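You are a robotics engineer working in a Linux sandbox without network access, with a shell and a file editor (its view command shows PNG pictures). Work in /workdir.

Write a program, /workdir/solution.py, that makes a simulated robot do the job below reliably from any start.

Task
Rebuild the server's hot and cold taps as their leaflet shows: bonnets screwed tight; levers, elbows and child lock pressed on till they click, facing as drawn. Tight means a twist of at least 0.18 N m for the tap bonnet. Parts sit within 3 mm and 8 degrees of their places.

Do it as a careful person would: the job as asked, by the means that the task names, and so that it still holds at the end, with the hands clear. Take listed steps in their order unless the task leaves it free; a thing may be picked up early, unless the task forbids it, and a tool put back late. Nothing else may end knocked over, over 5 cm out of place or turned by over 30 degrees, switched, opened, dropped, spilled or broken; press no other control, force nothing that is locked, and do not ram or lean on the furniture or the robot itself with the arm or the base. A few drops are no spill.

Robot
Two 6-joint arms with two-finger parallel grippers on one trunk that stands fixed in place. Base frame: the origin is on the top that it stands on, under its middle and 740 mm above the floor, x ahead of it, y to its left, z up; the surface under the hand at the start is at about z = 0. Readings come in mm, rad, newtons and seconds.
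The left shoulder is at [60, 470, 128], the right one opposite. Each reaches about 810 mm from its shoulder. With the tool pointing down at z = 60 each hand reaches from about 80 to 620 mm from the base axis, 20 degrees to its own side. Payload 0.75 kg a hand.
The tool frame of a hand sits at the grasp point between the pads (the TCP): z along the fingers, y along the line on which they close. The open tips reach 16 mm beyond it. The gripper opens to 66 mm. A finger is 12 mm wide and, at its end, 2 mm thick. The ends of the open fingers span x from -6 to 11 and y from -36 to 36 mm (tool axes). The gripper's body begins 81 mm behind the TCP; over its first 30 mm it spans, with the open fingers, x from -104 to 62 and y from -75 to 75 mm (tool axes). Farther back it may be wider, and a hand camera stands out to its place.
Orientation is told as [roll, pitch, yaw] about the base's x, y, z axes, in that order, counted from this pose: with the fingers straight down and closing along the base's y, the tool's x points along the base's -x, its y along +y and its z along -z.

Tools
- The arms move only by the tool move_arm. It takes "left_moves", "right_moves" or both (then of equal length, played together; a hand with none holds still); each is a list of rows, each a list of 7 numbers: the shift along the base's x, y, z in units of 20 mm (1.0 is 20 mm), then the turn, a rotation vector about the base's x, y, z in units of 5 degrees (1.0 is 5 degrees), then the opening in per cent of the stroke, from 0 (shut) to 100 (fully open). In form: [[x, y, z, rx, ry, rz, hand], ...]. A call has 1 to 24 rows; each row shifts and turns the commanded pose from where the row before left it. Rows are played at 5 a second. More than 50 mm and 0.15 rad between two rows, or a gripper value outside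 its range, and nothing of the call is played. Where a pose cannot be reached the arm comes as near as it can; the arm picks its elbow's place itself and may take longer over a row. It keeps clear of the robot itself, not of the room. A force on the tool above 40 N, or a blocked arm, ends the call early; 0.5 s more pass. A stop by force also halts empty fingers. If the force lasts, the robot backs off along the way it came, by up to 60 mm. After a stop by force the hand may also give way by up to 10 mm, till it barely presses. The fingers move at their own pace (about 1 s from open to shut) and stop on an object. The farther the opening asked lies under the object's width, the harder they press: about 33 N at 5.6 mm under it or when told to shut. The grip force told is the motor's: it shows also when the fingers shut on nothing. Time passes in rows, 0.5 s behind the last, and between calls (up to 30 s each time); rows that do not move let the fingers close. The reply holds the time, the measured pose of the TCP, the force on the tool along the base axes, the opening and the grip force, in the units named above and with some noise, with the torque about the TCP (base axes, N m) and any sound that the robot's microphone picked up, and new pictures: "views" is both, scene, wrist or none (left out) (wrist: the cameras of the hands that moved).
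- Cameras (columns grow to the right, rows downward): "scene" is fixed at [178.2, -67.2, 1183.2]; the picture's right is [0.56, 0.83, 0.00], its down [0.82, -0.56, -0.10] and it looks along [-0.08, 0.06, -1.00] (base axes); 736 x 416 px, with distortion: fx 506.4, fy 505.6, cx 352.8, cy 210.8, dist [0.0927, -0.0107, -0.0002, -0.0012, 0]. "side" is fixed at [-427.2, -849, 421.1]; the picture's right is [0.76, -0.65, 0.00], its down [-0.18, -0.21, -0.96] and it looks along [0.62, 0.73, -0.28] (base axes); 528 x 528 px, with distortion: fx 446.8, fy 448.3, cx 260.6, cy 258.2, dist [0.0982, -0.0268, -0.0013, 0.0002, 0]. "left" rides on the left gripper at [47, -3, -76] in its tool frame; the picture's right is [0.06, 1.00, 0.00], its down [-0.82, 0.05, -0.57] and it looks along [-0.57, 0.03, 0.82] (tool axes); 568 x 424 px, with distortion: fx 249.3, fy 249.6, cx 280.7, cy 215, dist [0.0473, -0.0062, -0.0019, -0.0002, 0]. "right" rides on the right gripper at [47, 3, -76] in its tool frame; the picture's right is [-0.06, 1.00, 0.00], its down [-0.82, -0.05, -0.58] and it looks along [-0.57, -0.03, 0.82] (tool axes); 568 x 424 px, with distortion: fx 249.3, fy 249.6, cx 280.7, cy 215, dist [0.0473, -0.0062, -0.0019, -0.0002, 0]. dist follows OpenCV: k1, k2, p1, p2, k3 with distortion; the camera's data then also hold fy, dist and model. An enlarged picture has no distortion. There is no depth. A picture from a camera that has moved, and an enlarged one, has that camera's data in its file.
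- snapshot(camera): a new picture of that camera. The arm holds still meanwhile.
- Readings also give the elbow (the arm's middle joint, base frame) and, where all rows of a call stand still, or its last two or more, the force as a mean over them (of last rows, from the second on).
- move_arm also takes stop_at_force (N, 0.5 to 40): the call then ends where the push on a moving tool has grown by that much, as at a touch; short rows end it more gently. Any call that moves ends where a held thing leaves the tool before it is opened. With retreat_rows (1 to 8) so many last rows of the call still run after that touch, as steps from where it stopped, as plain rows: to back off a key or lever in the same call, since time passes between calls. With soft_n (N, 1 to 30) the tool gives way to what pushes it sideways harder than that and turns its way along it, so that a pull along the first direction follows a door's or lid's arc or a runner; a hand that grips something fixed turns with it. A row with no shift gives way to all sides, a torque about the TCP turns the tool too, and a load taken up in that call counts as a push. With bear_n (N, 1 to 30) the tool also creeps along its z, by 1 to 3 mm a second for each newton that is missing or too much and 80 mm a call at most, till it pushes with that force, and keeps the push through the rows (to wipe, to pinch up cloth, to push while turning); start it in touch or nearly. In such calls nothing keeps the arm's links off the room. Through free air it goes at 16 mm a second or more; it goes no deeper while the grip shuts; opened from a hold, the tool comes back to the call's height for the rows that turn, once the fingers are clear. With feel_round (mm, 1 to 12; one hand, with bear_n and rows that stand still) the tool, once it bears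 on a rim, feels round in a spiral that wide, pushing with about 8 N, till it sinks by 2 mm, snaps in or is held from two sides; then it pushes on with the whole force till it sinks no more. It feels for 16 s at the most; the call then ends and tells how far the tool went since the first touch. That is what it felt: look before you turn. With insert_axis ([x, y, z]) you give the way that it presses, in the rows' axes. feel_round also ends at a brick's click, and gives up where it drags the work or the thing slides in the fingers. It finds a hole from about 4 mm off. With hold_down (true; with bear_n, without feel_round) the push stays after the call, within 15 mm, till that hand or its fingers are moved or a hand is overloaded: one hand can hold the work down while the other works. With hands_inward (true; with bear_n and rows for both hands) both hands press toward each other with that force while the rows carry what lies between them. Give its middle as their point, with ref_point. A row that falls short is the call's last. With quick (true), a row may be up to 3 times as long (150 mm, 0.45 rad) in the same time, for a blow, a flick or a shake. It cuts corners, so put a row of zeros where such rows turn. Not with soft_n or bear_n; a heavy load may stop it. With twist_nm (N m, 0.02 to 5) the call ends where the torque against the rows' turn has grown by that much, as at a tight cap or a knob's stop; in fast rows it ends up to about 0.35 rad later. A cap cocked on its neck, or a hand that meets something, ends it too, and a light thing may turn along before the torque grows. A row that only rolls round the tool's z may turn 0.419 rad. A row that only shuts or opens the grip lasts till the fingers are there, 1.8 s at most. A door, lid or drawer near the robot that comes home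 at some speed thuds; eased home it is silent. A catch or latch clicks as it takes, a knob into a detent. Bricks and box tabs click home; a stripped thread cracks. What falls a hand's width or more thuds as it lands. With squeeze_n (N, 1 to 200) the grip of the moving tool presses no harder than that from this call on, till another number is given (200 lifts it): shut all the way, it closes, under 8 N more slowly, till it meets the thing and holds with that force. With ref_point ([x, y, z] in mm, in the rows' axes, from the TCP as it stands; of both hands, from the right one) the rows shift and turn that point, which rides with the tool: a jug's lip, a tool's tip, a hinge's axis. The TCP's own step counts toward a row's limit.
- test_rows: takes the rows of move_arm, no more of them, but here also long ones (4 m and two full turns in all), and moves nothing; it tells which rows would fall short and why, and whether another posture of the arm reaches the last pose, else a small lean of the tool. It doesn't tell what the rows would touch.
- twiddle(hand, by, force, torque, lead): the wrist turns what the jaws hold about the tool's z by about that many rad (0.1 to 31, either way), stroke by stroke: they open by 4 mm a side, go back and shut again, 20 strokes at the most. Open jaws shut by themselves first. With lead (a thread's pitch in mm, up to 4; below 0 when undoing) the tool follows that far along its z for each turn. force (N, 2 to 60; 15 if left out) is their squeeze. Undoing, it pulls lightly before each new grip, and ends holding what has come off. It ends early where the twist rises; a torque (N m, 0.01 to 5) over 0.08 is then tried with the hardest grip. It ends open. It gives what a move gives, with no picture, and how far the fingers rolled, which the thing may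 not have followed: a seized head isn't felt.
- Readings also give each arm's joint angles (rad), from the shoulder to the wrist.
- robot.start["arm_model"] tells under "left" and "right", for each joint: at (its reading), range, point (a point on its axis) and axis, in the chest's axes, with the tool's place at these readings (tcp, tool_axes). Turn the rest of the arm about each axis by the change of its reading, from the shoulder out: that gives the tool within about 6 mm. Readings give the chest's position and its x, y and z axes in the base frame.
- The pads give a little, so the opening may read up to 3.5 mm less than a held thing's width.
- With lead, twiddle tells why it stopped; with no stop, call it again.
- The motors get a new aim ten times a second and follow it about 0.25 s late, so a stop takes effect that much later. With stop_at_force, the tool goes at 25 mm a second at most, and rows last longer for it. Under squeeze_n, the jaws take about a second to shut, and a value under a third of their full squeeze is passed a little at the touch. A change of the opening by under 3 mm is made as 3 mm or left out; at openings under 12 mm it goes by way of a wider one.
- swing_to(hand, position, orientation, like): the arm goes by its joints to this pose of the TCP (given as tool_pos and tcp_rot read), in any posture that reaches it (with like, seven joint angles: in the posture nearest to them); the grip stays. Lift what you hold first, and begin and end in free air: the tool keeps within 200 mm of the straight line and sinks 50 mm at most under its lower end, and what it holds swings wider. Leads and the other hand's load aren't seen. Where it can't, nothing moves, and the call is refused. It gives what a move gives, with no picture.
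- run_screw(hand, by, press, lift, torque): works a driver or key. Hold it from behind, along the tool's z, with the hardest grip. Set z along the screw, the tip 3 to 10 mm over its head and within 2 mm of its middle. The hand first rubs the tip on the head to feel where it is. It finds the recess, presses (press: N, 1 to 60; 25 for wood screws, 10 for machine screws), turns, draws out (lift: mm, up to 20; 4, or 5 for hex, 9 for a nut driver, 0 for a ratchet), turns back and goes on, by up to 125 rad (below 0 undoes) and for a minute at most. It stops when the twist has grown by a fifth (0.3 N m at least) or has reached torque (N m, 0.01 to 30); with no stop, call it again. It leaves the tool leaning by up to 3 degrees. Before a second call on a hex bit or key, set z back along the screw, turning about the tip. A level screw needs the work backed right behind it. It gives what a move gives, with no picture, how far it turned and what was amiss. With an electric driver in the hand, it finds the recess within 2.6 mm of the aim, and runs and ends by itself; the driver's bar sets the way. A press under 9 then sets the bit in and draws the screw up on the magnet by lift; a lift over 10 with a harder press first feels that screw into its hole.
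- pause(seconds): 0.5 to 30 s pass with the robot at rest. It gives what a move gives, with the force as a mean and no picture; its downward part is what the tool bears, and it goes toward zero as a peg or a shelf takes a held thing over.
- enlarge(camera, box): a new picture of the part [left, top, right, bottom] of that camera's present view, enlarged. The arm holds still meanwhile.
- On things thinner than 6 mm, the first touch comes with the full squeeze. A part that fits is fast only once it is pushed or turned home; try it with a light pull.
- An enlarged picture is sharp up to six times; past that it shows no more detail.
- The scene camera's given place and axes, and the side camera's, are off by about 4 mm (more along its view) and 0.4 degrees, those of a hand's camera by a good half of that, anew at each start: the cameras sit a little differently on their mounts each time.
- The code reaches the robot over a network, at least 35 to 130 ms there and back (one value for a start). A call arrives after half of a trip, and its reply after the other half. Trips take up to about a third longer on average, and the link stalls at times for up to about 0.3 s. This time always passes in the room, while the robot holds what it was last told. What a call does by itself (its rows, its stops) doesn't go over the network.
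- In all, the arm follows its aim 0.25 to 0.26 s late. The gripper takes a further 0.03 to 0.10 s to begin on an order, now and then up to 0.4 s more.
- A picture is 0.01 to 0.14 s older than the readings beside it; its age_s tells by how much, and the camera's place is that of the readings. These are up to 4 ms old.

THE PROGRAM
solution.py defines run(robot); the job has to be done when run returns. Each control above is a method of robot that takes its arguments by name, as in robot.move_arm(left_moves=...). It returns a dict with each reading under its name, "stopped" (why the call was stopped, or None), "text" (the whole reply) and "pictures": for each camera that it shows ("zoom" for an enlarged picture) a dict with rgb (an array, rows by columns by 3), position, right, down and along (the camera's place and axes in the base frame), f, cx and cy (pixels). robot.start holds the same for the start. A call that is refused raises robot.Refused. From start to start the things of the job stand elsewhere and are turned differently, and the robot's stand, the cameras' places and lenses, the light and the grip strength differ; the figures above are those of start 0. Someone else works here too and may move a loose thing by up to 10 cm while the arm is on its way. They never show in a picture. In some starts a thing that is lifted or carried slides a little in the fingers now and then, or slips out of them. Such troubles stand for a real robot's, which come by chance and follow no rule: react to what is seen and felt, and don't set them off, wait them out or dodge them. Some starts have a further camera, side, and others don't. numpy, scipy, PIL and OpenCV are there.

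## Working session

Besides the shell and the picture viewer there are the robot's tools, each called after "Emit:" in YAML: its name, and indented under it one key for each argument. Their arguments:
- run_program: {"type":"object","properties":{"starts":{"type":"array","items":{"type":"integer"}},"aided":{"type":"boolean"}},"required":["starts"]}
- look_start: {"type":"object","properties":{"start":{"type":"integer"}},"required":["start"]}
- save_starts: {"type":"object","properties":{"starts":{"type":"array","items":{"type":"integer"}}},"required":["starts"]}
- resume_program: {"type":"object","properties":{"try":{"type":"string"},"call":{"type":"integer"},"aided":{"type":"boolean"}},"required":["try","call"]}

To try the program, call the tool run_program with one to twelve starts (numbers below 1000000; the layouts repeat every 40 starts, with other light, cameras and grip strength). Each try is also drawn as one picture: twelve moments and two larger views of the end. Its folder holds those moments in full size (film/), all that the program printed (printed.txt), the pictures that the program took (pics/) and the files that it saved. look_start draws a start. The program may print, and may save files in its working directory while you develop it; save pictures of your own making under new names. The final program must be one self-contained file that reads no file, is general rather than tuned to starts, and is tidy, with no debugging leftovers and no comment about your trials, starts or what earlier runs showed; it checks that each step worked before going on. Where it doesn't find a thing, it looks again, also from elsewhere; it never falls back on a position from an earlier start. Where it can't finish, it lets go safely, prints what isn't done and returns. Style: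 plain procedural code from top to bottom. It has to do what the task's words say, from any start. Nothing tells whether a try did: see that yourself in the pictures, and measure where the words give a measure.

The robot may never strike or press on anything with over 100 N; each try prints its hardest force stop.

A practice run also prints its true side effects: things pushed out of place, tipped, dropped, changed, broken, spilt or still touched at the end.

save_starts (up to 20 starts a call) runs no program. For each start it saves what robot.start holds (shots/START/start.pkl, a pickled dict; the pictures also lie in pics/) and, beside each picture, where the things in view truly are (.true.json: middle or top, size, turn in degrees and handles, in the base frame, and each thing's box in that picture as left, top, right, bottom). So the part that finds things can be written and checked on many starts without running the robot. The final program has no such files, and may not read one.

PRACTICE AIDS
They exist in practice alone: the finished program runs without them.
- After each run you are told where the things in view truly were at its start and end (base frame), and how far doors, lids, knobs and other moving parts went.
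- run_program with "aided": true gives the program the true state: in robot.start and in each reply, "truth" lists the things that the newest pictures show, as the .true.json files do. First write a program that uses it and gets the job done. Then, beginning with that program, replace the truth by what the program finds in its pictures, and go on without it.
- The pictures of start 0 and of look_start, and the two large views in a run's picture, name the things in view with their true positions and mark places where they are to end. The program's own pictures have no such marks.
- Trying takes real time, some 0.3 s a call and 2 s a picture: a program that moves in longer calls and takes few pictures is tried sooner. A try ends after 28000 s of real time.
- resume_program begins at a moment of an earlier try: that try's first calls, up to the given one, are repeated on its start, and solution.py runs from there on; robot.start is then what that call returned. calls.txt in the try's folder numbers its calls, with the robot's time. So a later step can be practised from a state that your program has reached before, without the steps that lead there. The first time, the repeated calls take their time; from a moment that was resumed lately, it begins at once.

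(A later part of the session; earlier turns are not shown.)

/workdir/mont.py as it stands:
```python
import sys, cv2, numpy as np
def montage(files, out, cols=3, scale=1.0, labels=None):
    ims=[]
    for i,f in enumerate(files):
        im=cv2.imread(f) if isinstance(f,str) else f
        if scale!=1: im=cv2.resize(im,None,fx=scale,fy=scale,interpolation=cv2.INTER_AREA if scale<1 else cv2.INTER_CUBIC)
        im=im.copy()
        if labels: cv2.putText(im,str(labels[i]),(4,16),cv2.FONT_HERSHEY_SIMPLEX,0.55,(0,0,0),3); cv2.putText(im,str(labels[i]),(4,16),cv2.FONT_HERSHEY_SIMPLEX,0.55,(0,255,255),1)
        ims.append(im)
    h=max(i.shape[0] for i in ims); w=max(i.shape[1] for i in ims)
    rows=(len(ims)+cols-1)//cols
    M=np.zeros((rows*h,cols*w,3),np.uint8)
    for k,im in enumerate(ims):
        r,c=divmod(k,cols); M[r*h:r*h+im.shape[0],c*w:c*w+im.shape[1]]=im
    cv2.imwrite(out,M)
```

```bash
cd /workdir && cat src/f_calibration.py src/g_finding.py src/h_planning.py
```

```text
# ------------------------------------------------------------------------------- calibration

def measure_mount(arm, view):
    """Sets the camera's place on the hand by where it sees the finger tips."""
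    view.pose, view.mask = arm.given_mount, np.zeros_like(view.mask)
    shape = [drawn(points) for points in finger_points(FINGER_EDGE, arm.width)]
    tips = frame((0, 0, 16))
    _, shift = best_shift(view, shape, np.eye(4), view.f / 10, view.f / 249, 1.0)
    found = fit(view, shape, np.eye(4), tips, (5, 5, 5, 0.2, 0.2, 0.2),
                swung(view, np.eye(4), tips[:3, 3], shift), step=0.7)
    if found.quality > 0.6:
        arm.mount = inv(found.pose) @ arm.given_mount
    return found.quality > 0.6


def unit_corners(job):
    return apply(job.unit, [(x, y, z) for x in (-40, 96) for y in (-120, 120) for z in (0, 80)])


def pointing(arm, target, lean, roll, in_tool):
    """The tool leaning away from the shoulder, with a target at some place in its frame."""
    outward = heading(target - arm.shoulder)
    pose = frame(target, (0, 0, outward)) @ frame(degrees=(0, -lean, 0))
    return pose @ frame(degrees=(0, 0, roll)) @ pose_of(FINGERS_DOWN, 0) @ frame(-np.array(in_tool))


def sight_unit(job, arm, first):
    """Where the hand's camera sees the tap unit, with the weights of that measurement."""
    view = hand_view(job, arm, None if first else unit_corners(job))
    about = job.unit @ UNIT_MIDDLE
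    trials = []
    for roll in (-6, -3, 0, 3, 6) if first else (0,):
        pose = about @ frame(degrees=(0, 0, roll)) @ inv(UNIT_MIDDLE)
        score, shift = best_shift(view, UNIT, pose, 70 if first else 30, 2, 3.0)
        trials.append((score, swung(view, pose, about[:3, 3], shift)))
    start = max(trials, key=lambda trial: trial[0])[1]
    found = fit(view, UNIT, start, start @ UNIT_MIDDLE, (20, 20, 20, 5, 5, 5), step=1.5)
    if found.quality < 0.5 or found.count < 200:
        return None
    floor = np.diag(np.r_[[0.4] * 3, np.radians([0.1] * 3)] ** 2)
    return Record(arm=arm, reading=arm.q - arm.offsets,
                  seen=inv(arm.pose) @ found.pose @ UNIT_MIDDLE,
                  weights=inv(np.linalg.cholesky(4 * found.covariance + floor)))


def adjust(job, sightings, rough):
    """Finds the joint offsets and the unit's pose that explain all sightings best."""
    def unpack(x):
        return x[:12].reshape(2, 6), rough @ motion(np.r_[x[12:14], 0, 0, 0, x[14]])

    def misfit(x):
        offsets, pose = unpack(x)
        errors = [x / np.r_[np.radians([1.2, 1.2, 1.2, 3, 3, 3] * 2), 8, 8, 0.01]]
        for s in sightings:
            tool = tool_pose(s.arm, s.reading + offsets[HANDS.index(s.arm.hand)])
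            errors.append(s.weights @ six_of(inv(pose @ UNIT_MIDDLE) @ tool @ s.seen))
        return np.concatenate(errors)

    solved = least_squares(misfit, np.zeros(15), loss="soft_l1", f_scale=2.0, x_scale="jac")
    offsets, job.unit = unpack(solved.x)
    for arm, found in zip(job.arms, offsets):
        arm.offsets = found
    take_readings(job, job.reply)
    return solved.fun[15:].reshape(-1, 6)


def calibrate(job):
    """Each arm looks at the tap unit from several sides."""
    rough, sightings = job.unit, []
    for arm in job.arms:
        take_turn(job, arm)
        count = 0
        for lean, roll, distance in [(20, 0, 135), (5, 40, 120), (35, 0, 110), (5, -40, 120),
                                     (25, 25, 160), (25, -25, 160), (10, 0, 180)]:
            middle = (job.unit @ UNIT_MIDDLE)[:3, 3]
            q = joints_for(arm, np.array([pointing(arm, middle, lean + more, roll, (15, 0, distance))
                                          for more in range(0, 40, 5)]))
            q = q[in_range(arm, q) & (q[:, 2] > 0.55) & (clearance(job, arm, q, STROKE) > 20)]
            if count == 4 or not len(q) or not travel(job, arm, q[0], STROKE):
                continue
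            sighting = sight_unit(job, arm, count == 0)
            if sighting:
                sightings.append(sighting)
                adjust(job, sightings, rough)
                count += 1
        if count < 2:
            return False
    return True



# ----------------------------------------------------------------------------------- finding

def thing(name, pose, quality=1.0, doubt=3.0):
    """side: the tap that it is on; doubt: the margin that the arms keep; near: seen from close by."""
    return Record(kind=name, pose=pose, quality=quality, doubt=doubt, side=None, near=False)


def place_of(part):
    return apply(part.pose, middle_of(SHAPES[part.kind]))


def loose(job, name):
    return [part for part in job.things if part.kind == name and part.side is None]


def forget(job, gone):
    job.things = [part for part in job.things if not any(part is other for other in gone)]


def fitted_pieces(job, without=None):
    return [piece for part in job.things if part.side is not None and part is not without
            for piece in placed(SHAPES[part.kind], part.pose)]


def block_pieces(job):
    return [piece for block in loose(job, "block") for piece in placed(SHAPES["block"], block.pose)]


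def floor_at(job, point):
    """The height of the top, plate or block under a point."""
    slabs = placed(UNIT[1:2], job.unit) + [p for p in block_pieces(job) if p.form == "box"]
    return max([0.0] + [2 * slab.half[2] for slab in slabs
                        if distance_to(slab, np.r_[point[:2], slab.half[2]]) < 0])


def resting(name, rest):
    """A part's pose at rest on the origin, with its middle straight above that."""
    turn = pose_of(Rotation.from_euler("XYZ", rest, degrees=True).as_matrix(), 0)
    middle = apply(turn, middle_of(SHAPES[name]))
    return frame((-middle[0], -middle[1], -heights_of(SHAPES[name], turn)[0])) @ turn


def coloured(view, name):
    """Which pixels have a part's colour."""
    light, a, b = np.moveaxis(view.lab, 2, 0)
    values = light, np.hypot(a, b), np.degrees(np.arctan2(b, a)) % 360
    return np.all([(v >= low) & (v <= high) for v, (low, high) in zip(values, KINDS[name].colour)], 0)


def colour_share(view, name, pose, screens=()):
    """How much of a part has its colour, as far as it is in sight."""
    points = apply(pose, inner_points(SHAPES[name]))
    points = points[in_sight(view, points) & ~hidden_by(screens, points, view.pose[:3, 3])]
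    x, y = np.round(pixels(view, points)).astype(int).T
    return float(coloured(view, name)[y, x].mean()) if len(points) else 0.0


def mask_points(view, points, margin):
    """Ignores the convex hull of some points, widened by a margin in mm."""
    points = points[apply(inv(view.pose), points)[:, 2] > 40]
    if len(points):
        mask_out(view, points, margin * scale_at(view, points.mean(0)))


def mask_robot(job, view):
    for piece in robot_body(job):
        mask_points(view, hull_points(piece), 10)
    for arm in job.arms:
        pose, elbow, wrist = arm_links(arm, arm.q)
        joints = [arm.shoulder, elbow, wrist, apply(pose, (0, 0, -100)), pose[:3, 3]]
        links = list(zip(joints, joints[1:], (70, 50, 55, 60)))
        for a, b, radius in links[:1 if norm(view.pose[:3, 3] - pose[:3, 3]) < 100 else 4]:
            mask_points(view, np.linspace(a, b, 8), radius)


def mask_known(job, view):
    """Ignores the robot, the leaflet and what stands on the unit's plate."""
    mask_robot(job, view)
    pieces = solid(placed(UNIT[:1] + UNIT[2:], job.unit)) + fitted_pieces(job)
    for piece in pieces + [placed(SHAPES["leaflet"], b.pose)[0] for b in loose(job, "leaflet")]:
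        mask_points(view, hull_points(piece), 1.5)


def within_reach(job, points):
    away = np.min([norm((points - arm.shoulder)[..., :2], axis=-1) for arm in job.arms], 0)
    return (away < 660) & (points[..., 0] > -140) & (np.abs(points[..., 1]) < 580)


def footprint(name):
    return norm(np.ptp(inner_points(SHAPES[name])[:, :2], axis=0))


def likely_pixels(job, view, name):
    """Pixels over the top where there are edges of a part's colour, the likeliest first."""
    scale = scale_at(view, on_plane(view, np.array(view.size) / 2, 0))
    shrink = max(1, round(scale / 1.8))
    edges = np.maximum(edge_responses(view, shrink), 0).max(0)
    right, masked = (cv2.resize(x, edges.shape[::-1], interpolation=cv2.INTER_NEAREST)
                     for x in (coloured(view, name).astype(np.uint8), view.mask))
    size, near = footprint(name) * scale / shrink, np.ones((5, 5), np.uint8)
    signs = edges * cv2.dilate(right, near) * (cv2.dilate(masked, near) == 0)
    signs = cv2.GaussianBlur(signs, (0, 0), 0.3 * size)
    around = cv2.dilate(signs, np.ones((int(0.6 * size) * 2 + 1,) * 2, np.uint8))
    y, x = np.nonzero((signs >= around) & (signs > 0.012))
    peaks = shrink * np.c_[x, y][np.argsort(-signs[y, x])]
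    return [peak for peak in peaks if within_reach(job, on_plane(view, peak, 10))][:10]


def coils_near(view, point):
    """The pixel and the heading of a lying spring, told by the stripes of its coils, or None."""
    x, y = np.meshgrid(*[np.arange(-24, 24, 0.5)] * 2)
    u = pixels(view, point + np.stack([x, y, 0 * x], -1)).astype(np.float32)
    light = cv2.remap(view.rgb, u, None, cv2.INTER_LINEAR, None, cv2.BORDER_REPLICATE).mean(2)
    light -= cv2.GaussianBlur(light, (0, 0), 3)
    unrest = np.sqrt(cv2.GaussianBlur(light ** 2, (0, 0), 7)) + 8
    turns, stripes = np.radians(np.arange(0, 180, 4)), []
    for turn in turns:
        phase = (x * np.cos(turn) + y * np.sin(turn)) * 2 * np.pi / COIL_PITCH
        wave = cv2.GaussianBlur(np.dstack([light * np.cos(phase), light * np.sin(phase)]), (0, 0), 7)
        stripes.append(norm(wave, axis=2) * (np.hypot(x, y) < 14))
    k, i, j = np.unravel_index(np.argmax(stripes), np.shape(stripes))
    return (u[i, j], np.degrees(turns[k])) if stripes[k][i, j] > 0.36 * unrest[i, j] else None


def share_in_sight(view, part):
    return in_sight(view, apply(part.pose, inner_points(SHAPES[part.kind]))).mean()


def identify(job, view, name, pixel, rest, floor=None):
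    """A part that rests in a certain way near some pixel, or None."""
    shape, at_rest, place = SHAPES[name], resting(name, rest), on_plane(view, pixel, 11)
    turns = (0,) if KINDS[name].round and rest[1] == 0 else range(0, 360, 12)
    reach, coiled = 6 + 0.45 * footprint(name), name == "spring" and rest == LYING
    if coiled:
        coils = coils_near(view, place)
        if coils is None:
            return None
        pixel, turns, reach = coils[0], coils[1:], 3
    middle = apply(at_rest, middle_of(shape))[2]
    floor = floor or floor_at(job, on_plane(view, pixel, middle + 4))
    foot = on_plane(view, pixel, floor + middle)[:2]
    poses = [frame((*foot, floor), (0, 0, turn)) @ at_rest for turn in turns]
    grain = max(0.8, 1.2 / scale_at(view, place)) * (1 + (len(poses) > 1))
    screens = [p for p in block_pieces(job) if name != "ring" and distance_to(p, place) < 50]
    found = locate(view, shape, poses, reach, grain, (4, 4, 0.7, 1, 1, 2 if coiled else 7), screens)
    part = thing(name, found.pose, found.quality + 0.15 * coiled)
    if rest not in KINDS[name].rests[:KINDS[name].usual]:
        part.quality *= 0.87
    if part.quality > 0.5 and share_in_sight(view, part) > 0.6 and (
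            colour_share(view, name, part.pose, screens) > (0.25 if name == "spring" else 0.45)):
        return part
    return None


def identify_ring(job, view, pixel):
    """A ring lies on a block's pedestal, or else lower. Notes that block."""
    ring = identify(job, view, "ring", pixel, UPRIGHT, PEDESTAL[2])
    if ring:
        centre = ring.pose[:3, 3]
        poses = [frame(centre, (0, 0, turn)) @ frame(-PEDESTAL) for turn in range(0, 360, 5)]
        found = locate(view, SHAPES["block"], poses, 3, 2.0, (3, 3, 0.5, 0.3, 0.3, 3),
                       placed(SHAPES["ring"], ring.pose))
        if found.quality > 0.45 and found.count > 120:
            note(job, thing("block", found.pose, found.quality * min(found.count / 250, 1), 1.5))
        if any(norm(apply(block.pose, PEDESTAL) - centre) < 12 for block in loose(job, "block")):
            return ring
    ring = identify(job, view, "ring", pixel, UPRIGHT)
    return ring and thing("ring", ring.pose, 0.8 * ring.quality)


def note(job, part):
    """Adds a find, unless something that fits better is known to lie there."""
    def same_place(other):
        gap = norm((place_of(other) - place_of(part))[:2])
        if other.kind == part.kind:
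            return gap < (0.7 * footprint(part.kind) if part.kind in KINDS else 60)
        return gap < 10 and other.kind in KINDS and part.kind in KINDS

    rivals = [other for other in job.things if other.side is None and same_place(other)]
    if all(part.quality > other.quality for other in rivals):
        forget(job, rivals)
        job.things.append(part)


def wanted(job, name):
    """The taps that still lack a part of some kind."""
    served = [part.side for part in job.things if part.kind == name]
    return [side for side in KINDS[name].sides if side not in served]


def scan(job, view):
    """Notes the loose parts in a picture. A kind that was dropped may lie in any way."""
    mask_known(job, view)
    finds = [identify_ring(job, view, pixel) for pixel in likely_pixels(job, view, "ring")]
    for name, spec in KINDS.items():
        if name != "ring" and wanted(job, name):
            rests = spec.rests if name in job.dropped else spec.rests[:spec.usual]
            finds += [identify(job, view, name, pixel, rest)
                      for pixel in likely_pixels(job, view, name) for rest in rests]
    for part in sorted(filter(None, finds), key=lambda part: -part.quality):
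        if share_in_sight(view, part) > 0.5:
            if any(norm(place_of(part) - place) < 12 for place in job.found_empty):
                part.quality = 0.5
            part.near = norm(place_of(part) - view.pose[:3, 3]) < 280
            part.quality += 0.2 * part.near
            note(job, part)
            for piece in placed(SHAPES[part.kind], part.pose):
                mask_points(view, hull_points(piece), 2)


# ---------------------------------------------------------------------------------- planning

ROOM_FOR_FINGERS = 9.0
RELAY_COST = 3.0


def seat_of(job, name, side, height=None, turn=0):
    """The pose of a fitted part, or of one held over its place."""
    spec = KINDS[name]
    height = spec.seat if height is None else height
    return job.unit @ frame((spec.x, side * TAP_Y, height), (0, 0, turn))


def nearest_arm(job, point):
    return min(job.arms, key=lambda arm: norm(point - arm.shoulder))


def cheapest(plans):
    return min(plans, key=lambda plan: plan.cost, default=Record(cost=np.inf))


def imagined(job, things):
    return Record(**{**vars(job), "things": things})


def posture_costs(job, arm, poses, width, without, rise):
    """How awkward it is to come down to some tool poses; infinite where it can't be done."""
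    low, high = joints_for(arm, poses), joints_for(arm, lifted(poses, rise))
    costs = np.full(len(poses), np.inf)
    ok = in_range(arm, low) & in_range(arm, high) & (high[:, 2] > 0.42)
    if ok.any():
        low, high = low[ok], high[ok]
        room = clearance(job, arm, np.vstack(np.linspace(low, high, 4)), width, without).reshape(4, -1)
        lean = angle_between(poses[ok, :3, 2], [0, 0, -1])
        cost = ((lean / 35) ** 2 + (low[:, 5] / 2.2) ** 2 + (low[:, 3] / 1.0) ** 2
                + (np.maximum(0.8 - high[:, 2], 0) / 0.3) ** 2 + np.maximum(low[:, 4] - 1.95, 0) * 3
                + 1.5 * np.exp(-room[:3].min(0).clip(-2) / 3) + 1.5 * np.exp(-room[3].clip(0) / 6)
                + 3 * np.maximum(-room.min(0), 0))
        costs[ok] = np.where(room.min(0) > -1.5, cost, np.inf)
    for failed in job.failed_grips:
        apart = six_of(inv(failed) @ poses)
        costs += 4 * ((norm(apart[:, :3], axis=1) < 12) & (norm(apart[:, 3:], axis=1) < 0.4))
    return costs


def hover_height(part, grip):
    """How far over a grip the hand stops to look: clear of any part that may stand there."""
    top = heights_of(SHAPES[part.kind], part.pose)[1]
    return max(top + 25, 62) - apply(part.pose @ grip, PINCH)[2]


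def ways_to_pick(job, arm, part, slants=(0,)):
    """The grips that an arm can take on a part, as tool poses in its frame, the cheapest first."""
    ways, leans = [], np.arange(-180, 180, 7.5)
    from_above = pose_of(FINGERS_DOWN, 0) @ frame(-PINCH)
    leaning = np.array([frame(degrees=(0, lean, 0)) for lean in leans])
    for rank, way in enumerate(KINDS[part.kind].holds):
        options = []
        for start in way.frames:
            for slant in slants if abs((part.pose @ start)[2, 1]) < 0.2 else ():
                grips = start @ leaning @ frame(degrees=(slant, 0, 0)) @ from_above
                options += [Record(grip=grip, width=way.width, sort=(rank, lean, slant))
                            for grip, lean in zip(grips, leans) if (part.pose @ grip)[2, 2] < -0.55]
        if options:
            costs = posture_costs(job, arm, part.pose @ np.array([o.grip for o in options]),
                                  way.width + ROOM_FOR_FINGERS, [part],
                                  hover_height(part, options[0].grip))
            for option, cost in zip(options, costs):
                option.cost = cost + rank / 2 + abs(option.sort[2]) / 5
            ways += [option for option in options if option.cost < np.inf]
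    return sorted(ways, key=lambda way: way.cost)


def goal_costs(job, arm, part, grip, width, target):
    poses = target.poses @ grip
    costs = posture_costs(job, arm, poses, width + 7, [part], target.rise)
    return np.where(poses[:, 2, 2] < -0.35, costs + target.extra, np.inf)


def plan_move(job, arm, part, ways, target):
    """The best of some grips from which the arm can bring a part to one of a target's poses."""
    best, tried = Record(cost=np.inf), set()
    for way in ways:
        if way.cost + target.extra.min() >= best.cost:
            break
        if not (KINDS[part.kind].round and way.sort in tried):
            tried.add(way.sort)
            cost = way.cost + goal_costs(job, arm, part, way.grip, way.width, target).min()
            best = cheapest([best, Record(cost=cost, arm=arm, part=part, way=way, target=target)])
    return best


def tap_target(job, name, side):
    """The poses in which a part may be let go on its tap; a wrong heading costs extra."""
    spec, turns = KINDS[name], np.arange(-180, 180, 15)
    return Record(side=side, poses=np.array([seat_of(job, name, side, spec.let_go, t) for t in turns]),
                  extra=np.where(spec.round | (turns == 0), 0, 1.5 + np.abs(turns) / 90),
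                  rise=spec.clear + 14 - spec.let_go)


def plan_fitting(job, part, side):
    target = tap_target(job, part.kind, side)
    return cheapest(plan_move(job, arm, part, ways_to_pick(job, arm, part), target)
                    for arm in job.arms)


def free_spots(job, part, side):
    """A few places on the top, well apart, where a part for some tap can be put down."""
    spots = np.array([(x, y, 0.0) for x in range(0, 460, 20) for y in range(-340, 341, 20)])
    room = np.min([distance_to(piece, spots + [0, 0, height]) for height in (5, 100)
                   for piece, _ in obstacles(job, [part])], 0) - footprint(part.kind) / 2
    far = [norm((spots - nearest_arm(job, place).shoulder)[:, :2], axis=1)
           for place in (place_of(part), seat_of(job, part.kind, side)[:3, 3])]
    costs = np.maximum(np.abs(np.array(far) - 380) - 90, 0).sum(0) + 3 * np.maximum(70 - room, 0)
    chosen = []
    for i in np.argsort(costs):
        if room[i] > 25 and len(chosen) < 3 and all(norm(spots[i] - s) > 90 for s in chosen):
            chosen.append(spots[i])
    return chosen


def plan_relay(job, part, side):
    """Where to put a part down so that it can be fitted, or stood upright, more easily."""
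    name, best, spots = part.kind, Record(cost=np.inf), free_spots(job, part, side)
    ways = [ways_to_pick(job, arm, part) for arm in job.arms]
    if not any(ways):
        ways = [ways_to_pick(job, arm, part, (-20, -10, 10, 20)) for arm in job.arms]
    others = imagined(job, [other for other in job.things if other is not part])
    rests = sorted(KINDS[name].rests, key=lambda rest: -(resting(name, rest)[2] @ part.pose[2]))
    for rest in sorted(rests, key=lambda rest: rest != UPRIGHT) if spots and any(ways) else ():
        upness, poses, extra = resting(name, rest)[2, 2], [], []
        if best.cost < 15 or upness < -0.5:
            continue
        for spot in spots if rest == UPRIGHT else spots[:1]:
            for turn in range(0, 360, 30):
                poses.append(frame(spot, (0, 0, turn)) @ resting(name, rest))
                if turn == 0 or rest != UPRIGHT:
                    onward = plan_fitting(others, thing(name, poses[-1]), side).cost
                extra.append(RELAY_COST + min(onward, 12 - 4 * upness))
        target = Record(side=None, poses=np.array(poses), extra=np.array(extra), rise=40)
        best = cheapest([best] + [plan_move(job, arm, part, own, target)
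                                  for arm, own in zip(job.arms, ways)])
    return best


def likeliest(job, name):
    return sorted(loose(job, name), key=lambda part: -part.quality)[:len(wanted(job, name))]


def choose_plan(job, name):
    """The next move for the parts of one kind: which of them goes to which tap, and how."""
    sides = wanted(job, name)
    pairings = [[(part, side, plan_fitting(job, part, side))
                 for part, side in zip(likeliest(job, name), order)]
                for order in (sides, sides[::-1])[:len(sides)]]
    pairing = min(pairings, key=lambda pairs: sum(min(plan.cost, 12) for _, _, plan in pairs))
    for part, side, plan in sorted(pairing, key=lambda pair: pair[2].cost):
        if plan.cost > RELAY_COST + 1:
            plan = cheapest([plan, plan_relay(job, part, side)])
        if plan.cost < np.inf:
            return plan
    return None
```

```bash
cd /workdir && cat src/i_searching.py src/j_handling.py
```

```text
# --------------------------------------------------------------------------------- searching

SURE = 0.66


def scene_view(job, window=None):
    """The scene camera's picture, or a part of it, with that camera's place corrected."""
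    if window is None:
        picture = job.robot.snapshot(camera="scene")["pictures"]["scene"]
    else:
        picture = job.robot.enlarge(camera="scene", box=window)["pictures"]["zoom"]
    return make_view(picture, job.scene_shift @ camera_pose(picture))


def find_unit(job, view):
    poses = [frame((x, y, 0), (0, 0, turn))
             for x in (120, 260, 400) for y in (-130, 0, 130) for turn in range(-16, 17, 8)]
    found = locate(view, UNIT, poses, 90, 3, (15, 15, 0.1, 0.01, 0.01, 5), keep=4)
    if found.quality > 0.55 and found.count > 200:
        job.unit = found.pose


def find_leaflet(job, view):
    poses = [frame((x, y, 0), (0, 0, turn))
             for x in (400, 520) for y in (-150, 0, 150) for turn in range(-15, 16, 3)]
    found = locate(view, SHAPES["leaflet"], poses, 90, 6, (15, 15, 0.1, 0.01, 0.01, 5), keep=5)
    if found.quality > 0.65 and found.count > 50:
        forget(job, loose(job, "leaflet"))
        job.things.append(thing("leaflet", found.pose, doubt=10))


def find_fixtures(job):
    """Finds the tap unit and the leaflet roughly: from above, or else with the hands' cameras."""
    for arm in [None] + job.arms:
        if arm:
            take_turn(job, arm)
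            travel(job, arm, drawn_in(arm, -0.8 * arm.side))
        view = hand_view(job, arm) if arm else scene_view(job)
        if job.unit is None:
            find_unit(job, view)
        if not loose(job, "leaflet"):
            find_leaflet(job, view)
        if job.unit is not None and loose(job, "leaflet"):
            break
    return job.unit is not None


def align_scene(job):
    """Corrects the scene camera's place by the tap unit, which the arms have measured."""
    view = scene_view(job)
    found = locate(view, UNIT, [job.unit], 25, 2, (15, 15, 5, 0.5, 0.5, 2))
    if found.quality > 0.55:
        job.scene_shift = job.unit @ inv(found.pose)
        view.pose = job.scene_shift @ view.pose
        find_leaflet(job, view)
    return view


def go_look(job, arm, point, distance):
    """Brings the open hand's camera to where it has a free sight of a point and round it."""
    take_turn(job, arm)
    poses = np.array([pointing(arm, point, lean, roll, (12, 0, distance))
                      for lean in range(-30, 46, 15) for roll in range(-150, 151, 30)])
    q, around = joints_for(arm, poses), round_about(point, 16)[[0, 1, 3, 4]]
    costs = posture_costs(job, arm, poses, STROKE, (), 0) + 0.3 * np.abs(q[:, 5] - arm.q[5])
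    screens = placed(UNIT, job.unit) + robot_body(job)
    for i in np.argsort(costs):
        if costs[i] <= costs.min() + 6 and point[2] < MANIFOLD_Z:
            costs[i] += 1.5 * hidden_by(screens, around, (poses[i] @ arm.mount)[:3, 3]).sum()
    return costs.min() < np.inf and travel(job, arm, q[costs.argmin()], STROKE)


def look_closer(job, part, arm=None):
    """Replaces a find by what a close picture shows there."""
    place = place_of(part)
    arm = arm or nearest_arm(job, place)
    arrived = go_look(job, arm, place, 100)
    forget(job, [part])
    if arrived:
        scan(job, hand_view(job, arm, round_about(place, 65)))
    if not any(norm(place_of(other) - place) < 20 for other in loose(job, part.kind)):
        job.found_empty.append(place)


def table_spots(job):
    """Points on the top where a part may lie."""
    spots = np.array([(x, y, 10.0) for x in range(-120, 630, 30) for y in range(-540, 541, 30)])
    free = within_reach(job, spots)
    for piece in robot_body(job) + placed(UNIT[:1], job.unit):
        free &= distance_to(piece, spots) > 4
    for leaflet in loose(job, "leaflet"):
        x, y, _ = apply(inv(leaflet.pose), spots).T
        free &= (x < 0) | (np.abs(y) > 215)
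    return spots[free]


def unseen_in(view, spots):
    seen = [in_sight(view, spots + offset) for offset in round_about(np.zeros(3), 12)]
    return spots[~np.all(seen, 0)]


def missing(job, names):
    return [name for name in names
            if sum(part.quality > SURE for part in loose(job, name)) < len(wanted(job, name))]


def search(job, names):
    """Looks for parts of some kinds: from above, then with the hands where that view is blocked,
    then with the hands all over the top."""
    for arm in job.arms:
        park(job, arm)
    spots = hidden = table_spots(job)
    size, u = np.array(job.scene.size), pixels(job.scene, spots)
    for corner in np.ndindex(4, 4):
        low = np.array(corner) / 3 * 0.7 * size
        if ((u > low) & (u < low + 0.3 * size)).all(1).sum() > 3:
            view = scene_view(job, [int(x) for x in np.r_[low, low + 0.3 * size]])
            scan(job, view)
            hidden = unseen_in(view, hidden)
    for name in names:
        for part in likeliest(job, name):
            if part.quality <= SURE:
                look_closer(job, part)
    for unseen in (hidden, spots):
        while len(unseen) and missing(job, names):
            crowd = (norm(unseen[:, None] - unseen, axis=2) < 80).sum(1)
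            spot = unseen[np.argmax(crowd * np.exp(-norm(unseen - job.unit[:3, 3], axis=1) / 120))]
            arm = nearest_arm(job, spot)
            if go_look(job, arm, spot, 150):
                view = hand_view(job, arm, round_about(spot, 100))
                scan(job, view)
                unseen = unseen_in(view, unseen)
            unseen = unseen[norm(unseen - spot, axis=1) > 35]
        job.dropped.update(missing(job, names))
    for name in KINDS:
        surplus = sorted(loose(job, name), key=lambda part: -part.quality)[len(wanted(job, name)):]
        forget(job, [part for part in surplus if part.quality < 0.75])


# ---------------------------------------------------------------------------------- handling

def miss(arm, goal):
    """How far the pinch lies from where it should: across, and up or down."""
    error = apply(arm.pose, PINCH) - apply(goal, PINCH)
    return norm(error[:2]), abs(error[2])


def settle(job, arm, goal, across=0.7, along=1.2):
    """Corrects the tool's place a few times. Tells whether it ends at least fairly near."""
    for _ in range(5):
        if np.less(miss(arm, goal), (across, along)).all() or not glide(job, arm, goal, 6.0):
            break
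    return np.less(miss(arm, goal), (across + 1.5, along + 2)).all()


def withdraw(job, arm, height=35):
    glide(job, arm, lifted(arm.pose, height), 8)
    if not arm.order_known:
        renew_order(job, arm)


def look_at_part(job, arm, part, reach, screens=()):
    """Fits a loose part anew in a close picture. Tells whether it is still there."""
    shape, middle = SHAPES[part.kind], place_of(part)
    view = hand_view(job, arm, round_about(middle, footprint(part.kind) / 2 + 15 + reach))
    screens = solid(placed(UNIT, job.unit)) + list(screens)
    screens += block_pieces(job) if part.kind != "ring" else []
    found = locate(view, shape, [part.pose], reach, 0.6, (4, 4, 2, 0.6, 0.6, 4), screens)
    if found.quality < 0.3 or colour_share(view, part.kind, found.pose, screens) < 0.2:
        return False
    part.pose = found.pose
    return True


def held_shape(arm, plan):
    """Rubber is flattened between the fingers."""
    share = min(arm.width / plan.way.width, 1.0) if KINDS[plan.part.kind].soft else 1.0
    flatten = inv(plan.held) @ np.diag([1, max(share, 0.5), 1, 1]) @ plan.held
    return placed(SHAPES[plan.part.kind], flatten)


def look_in_hand(job, plan, more=()):
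    """Fits the held part anew: it may have slid between the pads, or swung about them.
    Returns the picture, which also shows some more points, or None if the part is gone."""
    arm, part = plan.arm, plan.part
    shape, about = held_shape(arm, plan), arm.pose @ frame(PINCH)
    points = apply(arm.pose @ plan.held, inner_points(SHAPES[part.kind]))
    view = hand_view(job, arm, np.vstack([points, round_about(about[:3, 3], 28), *more]))
    scale, widths = scale_at(view, about[:3, 3]), (9, 6, 4, 2.5, 1.5, 1, 1)
    found = fit(view, shape, arm.pose @ plan.held, about, (1, 0.3, 1.5, 1.5, 3, 1.5), None, widths, 0.6)
    if found.quality < 0.85 * plan.quality:
        trials = []
        for swing in range(-32, 33, 8):
            for depth in (-5, 0, 5):
                pose = about @ frame((0, 0, depth), (0, swing, 0)) @ frame(-PINCH) @ plan.held
                score, shift = best_shift(view, shape, pose, 4 * scale, max(1, round(scale / 2)), 1.0)
                trials.append((score, swung(view, pose, about[:3, 3], shift)))
        for _, pose in sorted(trials, key=lambda trial: -trial[0])[:3]:
            other = fit(view, shape, pose, about, (2, 0.6, 2.5, 2, 5, 2), None, widths, 0.6)
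            if other.quality > found.quality + 0.05:
                found = other
    if found.quality < (0.42 if part.kind == "ring" else 0.3) or arm.width < 0.4 * plan.way.width:
        return None
    plan.held, plan.quality = inv(arm.pose) @ found.pose, (plan.quality + found.quality) / 2
    return view


def close_on(job, plan):
    """Shuts the fingers on the part. A ring can't bear their least squeeze, so it gets a width."""
    arm, part = plan.arm, plan.part
    if part.kind == "ring":
        set_grip(job, arm, plan.way.width + job.ring_trim, squeeze_n=200)
    else:
        set_grip(job, arm, 0, squeeze_n=KINDS[part.kind].squeeze)
    plan.held, plan.quality = inv(arm.pose) @ part.pose, 0.75
    plan.held[1, 3] -= apply(plan.held @ plan.way.grip, PINCH)[1]


def pick(job, plan):
    """Takes up a part. Tells whether it is in the hand."""
    arm, part, way = plan.arm, plan.part, plan.way
    take_turn(job, arm)
    hover = hover_height(part, way.grip)
    top = heights_of(SHAPES[part.kind], part.pose)[1] - apply(part.pose @ way.grip, PINCH)[2]
    plan.start = part.pose @ way.grip
    done = travel(job, arm, joints_for(arm, lifted(plan.start, hover)), way.width + ROOM_FOR_FINGERS)
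    for height, reach in ((top + 8, 12), (1.5, 4)):
        if done and not look_at_part(job, arm, part, reach):
            part.near = False
            withdraw(job, arm, 15)
            return False
        plan.start = part.pose @ way.grip
        done = done and glide(job, arm, lifted(plan.start, height), 6)
    if not (done and settle(job, arm, plan.start)):
        job.failed_grips.append(plan.start)
        part.near = False
        withdraw(job, arm, hover)
        return False
    close_on(job, plan)
    closed = arm.width
    forget(job, [part])
    for height, step in ((12, 3), (hover, 8)):
        glide(job, arm, lifted(plan.start, height), step)
    if look_in_hand(job, plan):
        return True
    if part.kind == "ring":
        job.ring_trim += np.clip(way.width + 0.3 - closed, -0.2, 0.15)
    else:
        job.failed_grips.append(plan.start)
    put_back(job, plan)
    return False


def put_back(job, plan):
    """Lets go of whatever is in the hand where the part was taken up, and counts it as lost."""
    arm, part = plan.arm, plan.part
    if arm.width > 1.5:
        above = lifted(plan.start, hover_height(part, plan.way.grip))
        if norm(miss(arm, above)) < 10 or travel(job, arm, joints_for(arm, above), load=load_of(plan)):
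            glide(job, arm, lifted(plan.start, 3), 5, free=False)
    set_grip(job, arm, plan.way.width + ROOM_FOR_FINGERS)
    withdraw(job, arm)
    job.dropped.add(part.kind)
    job.things.append(thing(part.kind, part.pose))


def load_of(plan):
    """Balls (as for the hand) that cover the held part."""
    return [[*apply(plan.held @ piece.at, piece.middle), norm(piece.half), 2]
            for piece in SHAPES[plan.part.kind]]


def carry(job, plan):
    """Brings the held part over its target. Returns the pose that it is to get, or None."""
    arm, target = plan.arm, plan.target
    for _ in range(4):
        held = plan.held
        costs = goal_costs(job, arm, plan.part, inv(held), arm.width, target)
        if costs.min() == np.inf:
            break
        goal = target.poses[costs.argmin()]
        above = lifted(goal @ inv(held), target.rise)
        arrived = travel(job, arm, joints_for(arm, above), load=load_of(plan))
        plan.view = look_in_hand(job, plan, [round_about(goal[:3, 3], 70)])
        if plan.view is None:
            break
        if arrived and norm(six_of(inv(held) @ plan.held)[3:]) < 0.12:
            return goal
    return None


def unit_shift(job, view, point, screens=()):
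    """The small motion by which a picture shows the unit off its place, near some point."""
    found = fit(view, UNIT, job.unit, frame(point), (3, 3, 1.5, 0.4, 0.4, 0.4),
                screens=fitted_pieces(job) + list(screens))
    return found.pose @ inv(job.unit) if found.quality > 0.35 else np.eye(4)


def stir_down(job, arm, start, goal, radius, rows=20):
    """Lowers the tool in small circles, so that the held part's edge doesn't stick on a rim."""
    share = np.arange(1, rows + 1) / rows
    angle, size = np.arange(rows) * 2 * np.pi / 5, radius * np.minimum(1, 2 * (1 - share))
    places = start[:3, 3] + np.outer(share, goal[:3, 3] - start[:3, 3])
    places[:, :2] += size[:, None] * np.c_[np.cos(angle), np.sin(angle)]
    path = joints_for(arm, pose_of(np.tile(goal[:3, :3], (rows, 1, 1)), places))
    return follow(job, arm, path, free=False)


def insert(job, plan, goal):
    """Lowers the held part onto its tap, aiming by what the hand's camera shows."""
    arm, spec, point = plan.arm, KINDS[plan.part.kind], goal[:3, 3]

    def aim(height):
        screens = placed(SHAPES[plan.part.kind], arm.pose @ plan.held)
        lead = spec.lead * unit(np.cross(arm.pose[:3, 1], [0, 0, -1]))
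        seen = unit_shift(job, plan.view, point, screens) @ goal
        return frame(lead + [0, 0, height - spec.let_go]) @ seen @ inv(plan.held)

    for height in sorted({spec.clear + 4, spec.mouth + 4}, reverse=True):
        glide(job, arm, aim(height), 6)
        plan.view = look_in_hand(job, plan, [round_about(point, 40)])
        if plan.view is None:
            withdraw(job, arm)
            return False
    start = aim(spec.mouth + 1.5)
    glide(job, arm, start, 3)
    settle(job, arm, start, 0.5, 1.5)
    stir_down(job, arm, start, lifted(start, spec.let_go - spec.mouth - 1.5), spec.stir)
    plan.part.pose = arm.pose @ plan.held
    set_grip(job, arm, plan.way.width + 8)
    withdraw(job, arm)
    return True


def put_down(job, plan, goal):
    arm, part, pose = plan.arm, plan.part, goal @ inv(plan.held)
    glide(job, arm, lifted(pose, 6), 6)
    settle(job, arm, lifted(pose, 6), 2, 1.5)
    glide(job, arm, lifted(pose, -0.5), 1.5, free=False)
    set_grip(job, arm, plan.way.width + ROOM_FOR_FINGERS + 4)
    withdraw(job, arm, 45)
    job.dropped.add(part.kind)
    job.things.append(thing(part.kind, goal))


def move_part(job, plan):
    """Carries out a plan. Tells whether the part was let go at its target."""
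    if not pick(job, plan):
        return False
    goal = carry(job, plan)
    if goal is not None and plan.target.side is None:
        put_down(job, plan, goal)
    elif goal is None or not insert(job, plan, goal):
        put_back(job, plan)
        return False
    return True
```

```bash
cd /workdir && cat src/k_fastening.py src/l_job.py; cat harness.py; cat solution.py; cat sf.py
```

```text
# --------------------------------------------------------------------------------- fastening

STIFFNESS = np.array([43, 265, 227, 10, 37, 10.4])
THREAD_PITCH = 2.0
ROLL_RANGE = 140.0


def inspect(job, arm, part, side, heights):
    """Fits a part on a tap at some heights. Sets its pose, and tells whether it was seen there."""
    spec, shape = KINDS[part.kind], SHAPES[part.kind]
    point = seat_of(job, part.kind, side, max(spec.seat + 10, 78))[:3, 3]
    if not go_look(job, arm, point, 65):
        return False
    view = hand_view(job, arm, round_about(point, 42 if spec.round else 60))
    turn = 0 if spec.round else turn_of(job, part)
    others = imagined(job, [other for other in job.things if other is not part])
    expected = placed(shape, seat_of(job, part.kind, side, heights[0], turn))
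    view.pose = inv(unit_shift(others, view, point, expected)) @ view.pose
    screens = placed(UNIT, job.unit) + fitted_pieces(others)
    poses = [seat_of(job, part.kind, side, height, turn + more) for height in heights
             for more in ((0,) if spec.round else range(-40, 41, 8))]
    spread = (0.4, 0.4, 2, 1.5, 1.5, 1) if spec.round else (1, 1, 2, 3, 3, 5)
    found = locate(view, shape, poses, 0, 0.6, spread, screens, keep=3)
    part.pose, part.quality = found.pose, found.quality
    return found.quality > 0.4 and colour_share(view, part.kind, found.pose, screens) > 0.4


def turn_of(job, part):
    return heading((inv(job.unit) @ part.pose)[:3, 0])


def rise_of(job, part):
    """How far a part on a tap stands over its seat."""
    return (inv(job.unit) @ part.pose)[2, 3] - KINDS[part.kind].seat


def over(arm, point, roll, in_tool=PINCH):
    """The tool on a point, as upright as the arm's reach allows."""
    for lean in range(0, 30, 2):
        if joints_for(arm, pointing(arm, point + [0, 0, 25], lean, 0, in_tool))[2] > 0.45:
            break
    return pointing(arm, point, lean, roll, in_tool)


def come_down_on(job, arm, part, height, roll, opening, in_tool=PINCH):
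    """Brings the tool to some height on a fitted part's axis. Returns that point, or None."""
    point = seat_of(job, part.kind, part.side)[:3, 3] + [0, 0, height]
    top = max(heights_of(SHAPES[part.kind], part.pose)[1], 108 * (part.kind == "bonnet"))
    above = np.array([0, 0, top + 14 - point[2]])
    take_turn(job, arm)
    if not travel(job, arm, joints_for(arm, over(arm, point + above, roll, in_tool)), opening):
        return None
    point = apply(unit_shift(job, hand_view(job, arm, round_about(point, 60)), point), point)
    goal = over(arm, point, roll, in_tool)
    for rise in (min(above[2], 18) / 2, 0):
        glide(job, arm, lifted(goal, rise), 5)
    if settle(job, arm, goal):
        return point
    withdraw(job, arm)
    return None


def twist(job, arm, point, first, last, sink=0.0):
    """Rolls the tool about the upright through a point. Returns by how much the wrist then lags."""
    count = int(abs(last - first) / 7.5) + 1
    poses = [over(arm, point - [0, 0, sink * share], first + (last - first) * share)
             for share in np.arange(1, count + 1) / count]
    path = joints_for(arm, np.array(poses))
    follow(job, arm, path, free=False)
    return path[-1, 5] - arm.q[5]


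def screw_down(job, part):
    """Runs a bonnet down with a light grip, then tightens it in small steps with a hard one."""
    arm = nearest_arm(job, part.pose[:3, 3])
    for _ in range(10):
        rise = rise_of(job, part)
        free_turn = min((rise - 0.6) / THREAD_PITCH * 360, 2 * ROLL_RANGE)
        point = come_down_on(job, arm, part, rise + 10.5, ROLL_RANGE, 46)
        if point is None:
            continue
        tight = False
        if free_turn > 40:
            set_grip(job, arm, 0, squeeze_n=12)
            twist(job, arm, point, ROLL_RANGE, ROLL_RANGE - free_turn, free_turn / 360 * THREAD_PITCH)
        else:
            set_grip(job, arm, 0, squeeze_n=200)
            roll = ROLL_RANGE
            while not tight and roll > -ROLL_RANGE:
                lag = twist(job, arm, point, roll, roll - (step := 5 if roll == ROLL_RANGE or lag < 0.015 else 1.5))
                roll, tight = roll - step, lag > 0.04
                point = point - [0, 0, step / 360 * THREAD_PITCH]
        set_grip(job, arm, 46)
        withdraw(job, arm)
        if not inspect(job, arm, part, part.side, [KINDS["bonnet"].seat + rise - d for d in (1, 0, 2)]):
            return False
        if tight:
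            return rise_of(job, part) < 1.5
    return False


def align(job, part):
    """Turns a lever or an elbow on its post till it faces as drawn."""
    spec, arm = KINDS[part.kind], nearest_arm(job, part.pose[:3, 3])
    way = spec.holds[0]
    for _ in range(4):
        turn = turn_of(job, part)
        if abs(turn) < 3:
            return True
        last = heading(job.unit[:3, 0]) - heading(part.pose[:3, 3] - arm.shoulder)
        last = min(last + np.arange(-360, 361, 180), key=lambda roll: abs(roll + 0.6 * turn))
        first, last = last + turn, np.clip(last, -160, 160)
        height = rise_of(job, part) + way.frames[0][2, 3]
        point = come_down_on(job, arm, part, height, first, way.width + 12)
        if point is not None:
            set_grip(job, arm, 0, squeeze_n=min(spec.squeeze, 10))
            twist(job, arm, point, first, last)
            set_grip(job, arm, way.width + 12)
            withdraw(job, arm)
            part.pose = part.pose @ frame(degrees=(0, 0, last - first))
        if not inspect(job, arm, part, part.side, [spec.seat + 1]):
            return False
    return abs(turn_of(job, part)) < 6


def press(job, part):
    """Pushes on a part, harder each time, till it clicks."""
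    arm, (height, opening) = nearest_arm(job, part.pose[:3, 3]), KINDS[part.kind].top
    point = come_down_on(job, arm, part, height + 4, 0, opening, TIP)
    if point is None:
        return False
    clicks = job.clicks
    touching = glide(job, arm, over(arm, point - [0, 0, 6], 0, TIP), 1.5, free=False)
    orders = joints_for(arm, arm.order)
    nudged = tool_pose(arm, arm.q + 1e-4 * np.eye(6)) @ np.r_[TIP, 1]
    per_newton = (apply(arm.pose, TIP)[2] - nudged[:, 2]) / 0.1 / STIFFNESS
    for force in (12, 18, 24, 30, 36):
        if touching and job.clicks == clicks:
            shares = np.array([0.4, 0.7, 0.9, 1, 1, 1, 1, 1, 1, 0.5, 0])[:, None]
            touching = play(job, arm, tool_pose(arm, orders + shares * force * per_newton))
    withdraw(job, arm, 25)
    return job.clicks > clicks


def fasten(job, part):
    if part.kind == "bonnet":
        return screw_down(job, part)
    if KINDS[part.kind].top is None:
        return True
    for _ in range(3):
        if (KINDS[part.kind].round or align(job, part)) and press(job, part):
            part.pose = seat_of(job, part.kind, part.side)
            return True
        inspect(job, nearest_arm(job, part.pose[:3, 3]), part, part.side, [KINDS[part.kind].seat + 1])
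    return False


# ----------------------------------------------------------------------------------- the job

def install(job, name):
    """Fits and fastens the parts of one kind. Tells whether all of them are home."""
    spec, searches = KINDS[name], 0
    for _ in range(30):
        if not wanted(job, name):
            return True
        if not loose(job, name):
            if searches == 3:
                break
            searches += 1
            search(job, [name])
            continue
        plan = choose_plan(job, name)
        unsure = [part for part in ([plan.part] if plan else likeliest(job, name)) if not part.near]
        if unsure:
            look_closer(job, unsure[0], plan and plan.arm)
        elif plan is None:
            print(f"No grip reaches the {name}.")
            break
        elif move_part(job, plan) and plan.target.side:
            part, side = plan.part, plan.target.side
            loose_by = 6 if name == "bonnet" else 1 if spec.top else 0
            if not inspect(job, plan.arm, part, side, [spec.seat + loose_by]):
                job.dropped.add(name)
                continue
            part.side, part.doubt = side, 0.5
            job.things.append(part)
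            if not fasten(job, part):
                print(f"The {name} could not be fastened.")
                break
    return False


def prepare(job):
    """Measures cameras and arms, and finds the things."""
    for arm in job.arms:
        measure_mount(arm, make_view(job.robot.start["pictures"][arm.hand]))
        renew_order(job, arm)
        drawn, parked = drawn_in(arm, arm.q[0]), drawn_in(arm, 0.3 * arm.side)
        follow(job, arm, np.vstack([joint_line(arm, arm.q, drawn), joint_line(arm, drawn, parked)]))
    if not (find_fixtures(job) and calibrate(job)):
        print("The tap unit was not found.")
        return False
    for arm in job.arms:
        park(job, arm)
    job.scene = align_scene(job)
    search(job, list(KINDS))
    return True


def run(robot):
    job = Record(robot=robot, arms=[make_arm(robot.start, hand) for hand in HANDS], unit=None,
                 things=[], scene=None, scene_shift=np.eye(4), dropped=set(), found_empty=[],
                 failed_grips=[], ring_trim=0.0, clicks=0)
    take_readings(job, robot.start)
    to_do = list(KINDS)
    if prepare(job):
        while to_do and install(job, to_do[0]):
            to_do.pop(0)
    for arm in job.arms:
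        park(job, arm)
    print("Not done: " + ", ".join(to_do) if to_do else "Both taps are rebuilt.")
"""dev only: logging proxy + monkeypatches"""
import sys,os,pickle,time,traceback,json
os.environ.setdefault('OMP_NUM_THREADS','1'); os.environ.setdefault('OPENBLAS_NUM_THREADS','1')
import numpy as np, cv2
cv2.setNumThreads(1)
np.set_printoptions(precision=2,suppress=True,linewidth=220)
OUT=None; STATE=dict(n=0,k=0,t=0,truth=None,dir='.')
def P(*a):
    print('%6.1f #%d'%(STATE['t'],STATE['n']),*a,file=OUT,flush=True)
def extra(r): return [l for l in r['text'].split('\n') if l and not l.startswith(('stops so far','left_','right_','chest','time','left joints','right joints'))]
def strip(r):
    e=dict(r); e['pictures']={c:{k:v for k,v in p.items() if k!='rgb'} for c,p in r.get('pictures',{}).items()}; return e
class Proxy:
    def __init__(s,robot):
        global OUT
        s._r=robot; s.start=robot.start; s.Refused=robot.Refused; OUT=open('out.txt','w'); s._f=open('calls.pkl','wb')
        STATE['truth']=robot.start.get('truth'); pickle.dump(('start',{},robot.start),s._f)
    def __getattr__(s,name):
        def call(**kw):
            STATE['n']+=1
            try: r=getattr(s._r,name)(**kw)
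            except s.Refused as e:
                P('REFUSED',name,e); pickle.dump((name,kw,str(e)),s._f); s._f.flush(); STATE['n']-=0; raise
            e=strip(r)
            for c,p in r.get('pictures',{}).items(): e['pictures'][c]['png']=cv2.imencode('.png',p['rgb'],[cv2.IMWRITE_PNG_COMPRESSION,1])[1].tobytes()
            pickle.dump((name,kw,e),s._f); s._f.flush()
            STATE['t']=r.get('time',STATE['t'])
            if r.get('truth'): STATE['truth']=r['truth']
            if name not in('enlarge','snapshot'):
                x=extra(r)
                if x or r.get('stopped'): P('  <%s>'%name,{k:v for k,v in kw.items() if 'moves' not in k and k not in('like','position','orientation')},' | '.join(x).replace('; the commanded pose is now the measured one',' [cmd=meas]').replace('(the readings are from after the stop)',''))
            return r
        return call
def read_calls(d):
    f=open(d+'/calls.pkl','rb')
    while True:
        try: yield pickle.load(f)
        except EOFError: return
def unpng(r):
    for p in r.get('pictures',{}).values():
        if 'png' in p: p['rgb']=cv2.imdecode(np.frombuffer(p['png'],np.uint8),1)
    return r
class Diverged(BaseException): pass
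class Replay:
    class Refused(Exception): pass
    def __init__(s,d,out=sys.stdout):
        global OUT
        OUT=out; s._it=read_calls(d); s.start=next(s._it)[2]; STATE['truth']=s.start.get('truth')
    def __getattr__(s,name):
        def call(**kw):
            STATE['n']+=1
            try: n,k,r=next(s._it)
            except StopIteration: raise Diverged('end')
            if n!=name: raise Diverged(f"call {STATE['n']}: {name} vs logged {n}")
            if isinstance(r,str): raise s.Refused(r)
            STATE['t']=r.get('time',STATE['t'])
            if r.get('truth'): STATE['truth']=r['truth']
            return unpng(r)
        return call
def draw(M,view,shape,pose,screens=(),col=(0,255,0),im=None,step=1.5):
    if im is None:
        im=np.ascontiguousarray(view.rgb[:,:,::-1]); m=cv2.morphologyEx(view.mask,cv2.MORPH_GRADIENT,np.ones((2,2),np.uint8)); im[m>0]=(255,120,0)
    pts,_=M.outline(view,shape,pose,step,screens)
    for x,y in M.pixels(view,M.apply(pose,pts)): cv2.circle(im,(int(x*8),int(y*8)),6,col,-1,cv2.LINE_AA,3)
    return im
def instrument(M,save=True):
    fit=M.fit; os.makedirs(STATE['dir']+'/fits',exist_ok=True)
    def fit2(view,shape,pose,about,spread,*a,**k):
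        f=fit(view,shape,pose,about,spread,*a,**k)
        name=next((n for n,s in M.SHAPES.items() if len(s)==len(shape) and s[0].half is shape[0].__dict__.get('half')),'unit' if shape is M.UNIT else 'other')
        if STATE.get('quiet'): return f
        d=M.six_of(np.linalg.inv(about)@f.pose@np.linalg.inv(pose)@about); STATE['k']+=1
        P('  fit%d'%STATE['k'],name,'q%.2f'%f.quality,'n',f.count,'d',d[:3].round(1),np.degrees(d[3:]).round(1),'at',f.pose[:3,3].round(1))
        if save: cv2.imwrite(STATE['dir']+'/fits/%03d.jpg'%STATE['k'],draw(M,view,shape,f.pose,k.get('screens',())),[cv2.IMWRITE_JPEG_QUALITY,88])
        return f
    M.fit=fit2
def truth(name,near=None):
    t=[t for t in STATE['truth'] or [] if name in t['name']]
    if near is not None: t.sort(key=lambda t:np.linalg.norm(np.array(t['centre'])-near))
    return t
import sys; sys.path.insert(0,'/workdir')
from devrun import run
import sys,cv2
from mont import montage
d=sys.argv[1]; d=d if '/' in d else 'runs/'+d
ks=[int(k) for k in sys.argv[2].split(',')]
montage([cv2.imread(f'{d}/fits/{k:03d}.jpg') for k in ks],'tmp/a.png',int(sys.argv[3]) if len(sys.argv)>3 else 3,float(sys.argv[4]) if len(sys.argv)>4 else 1,ks)
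```

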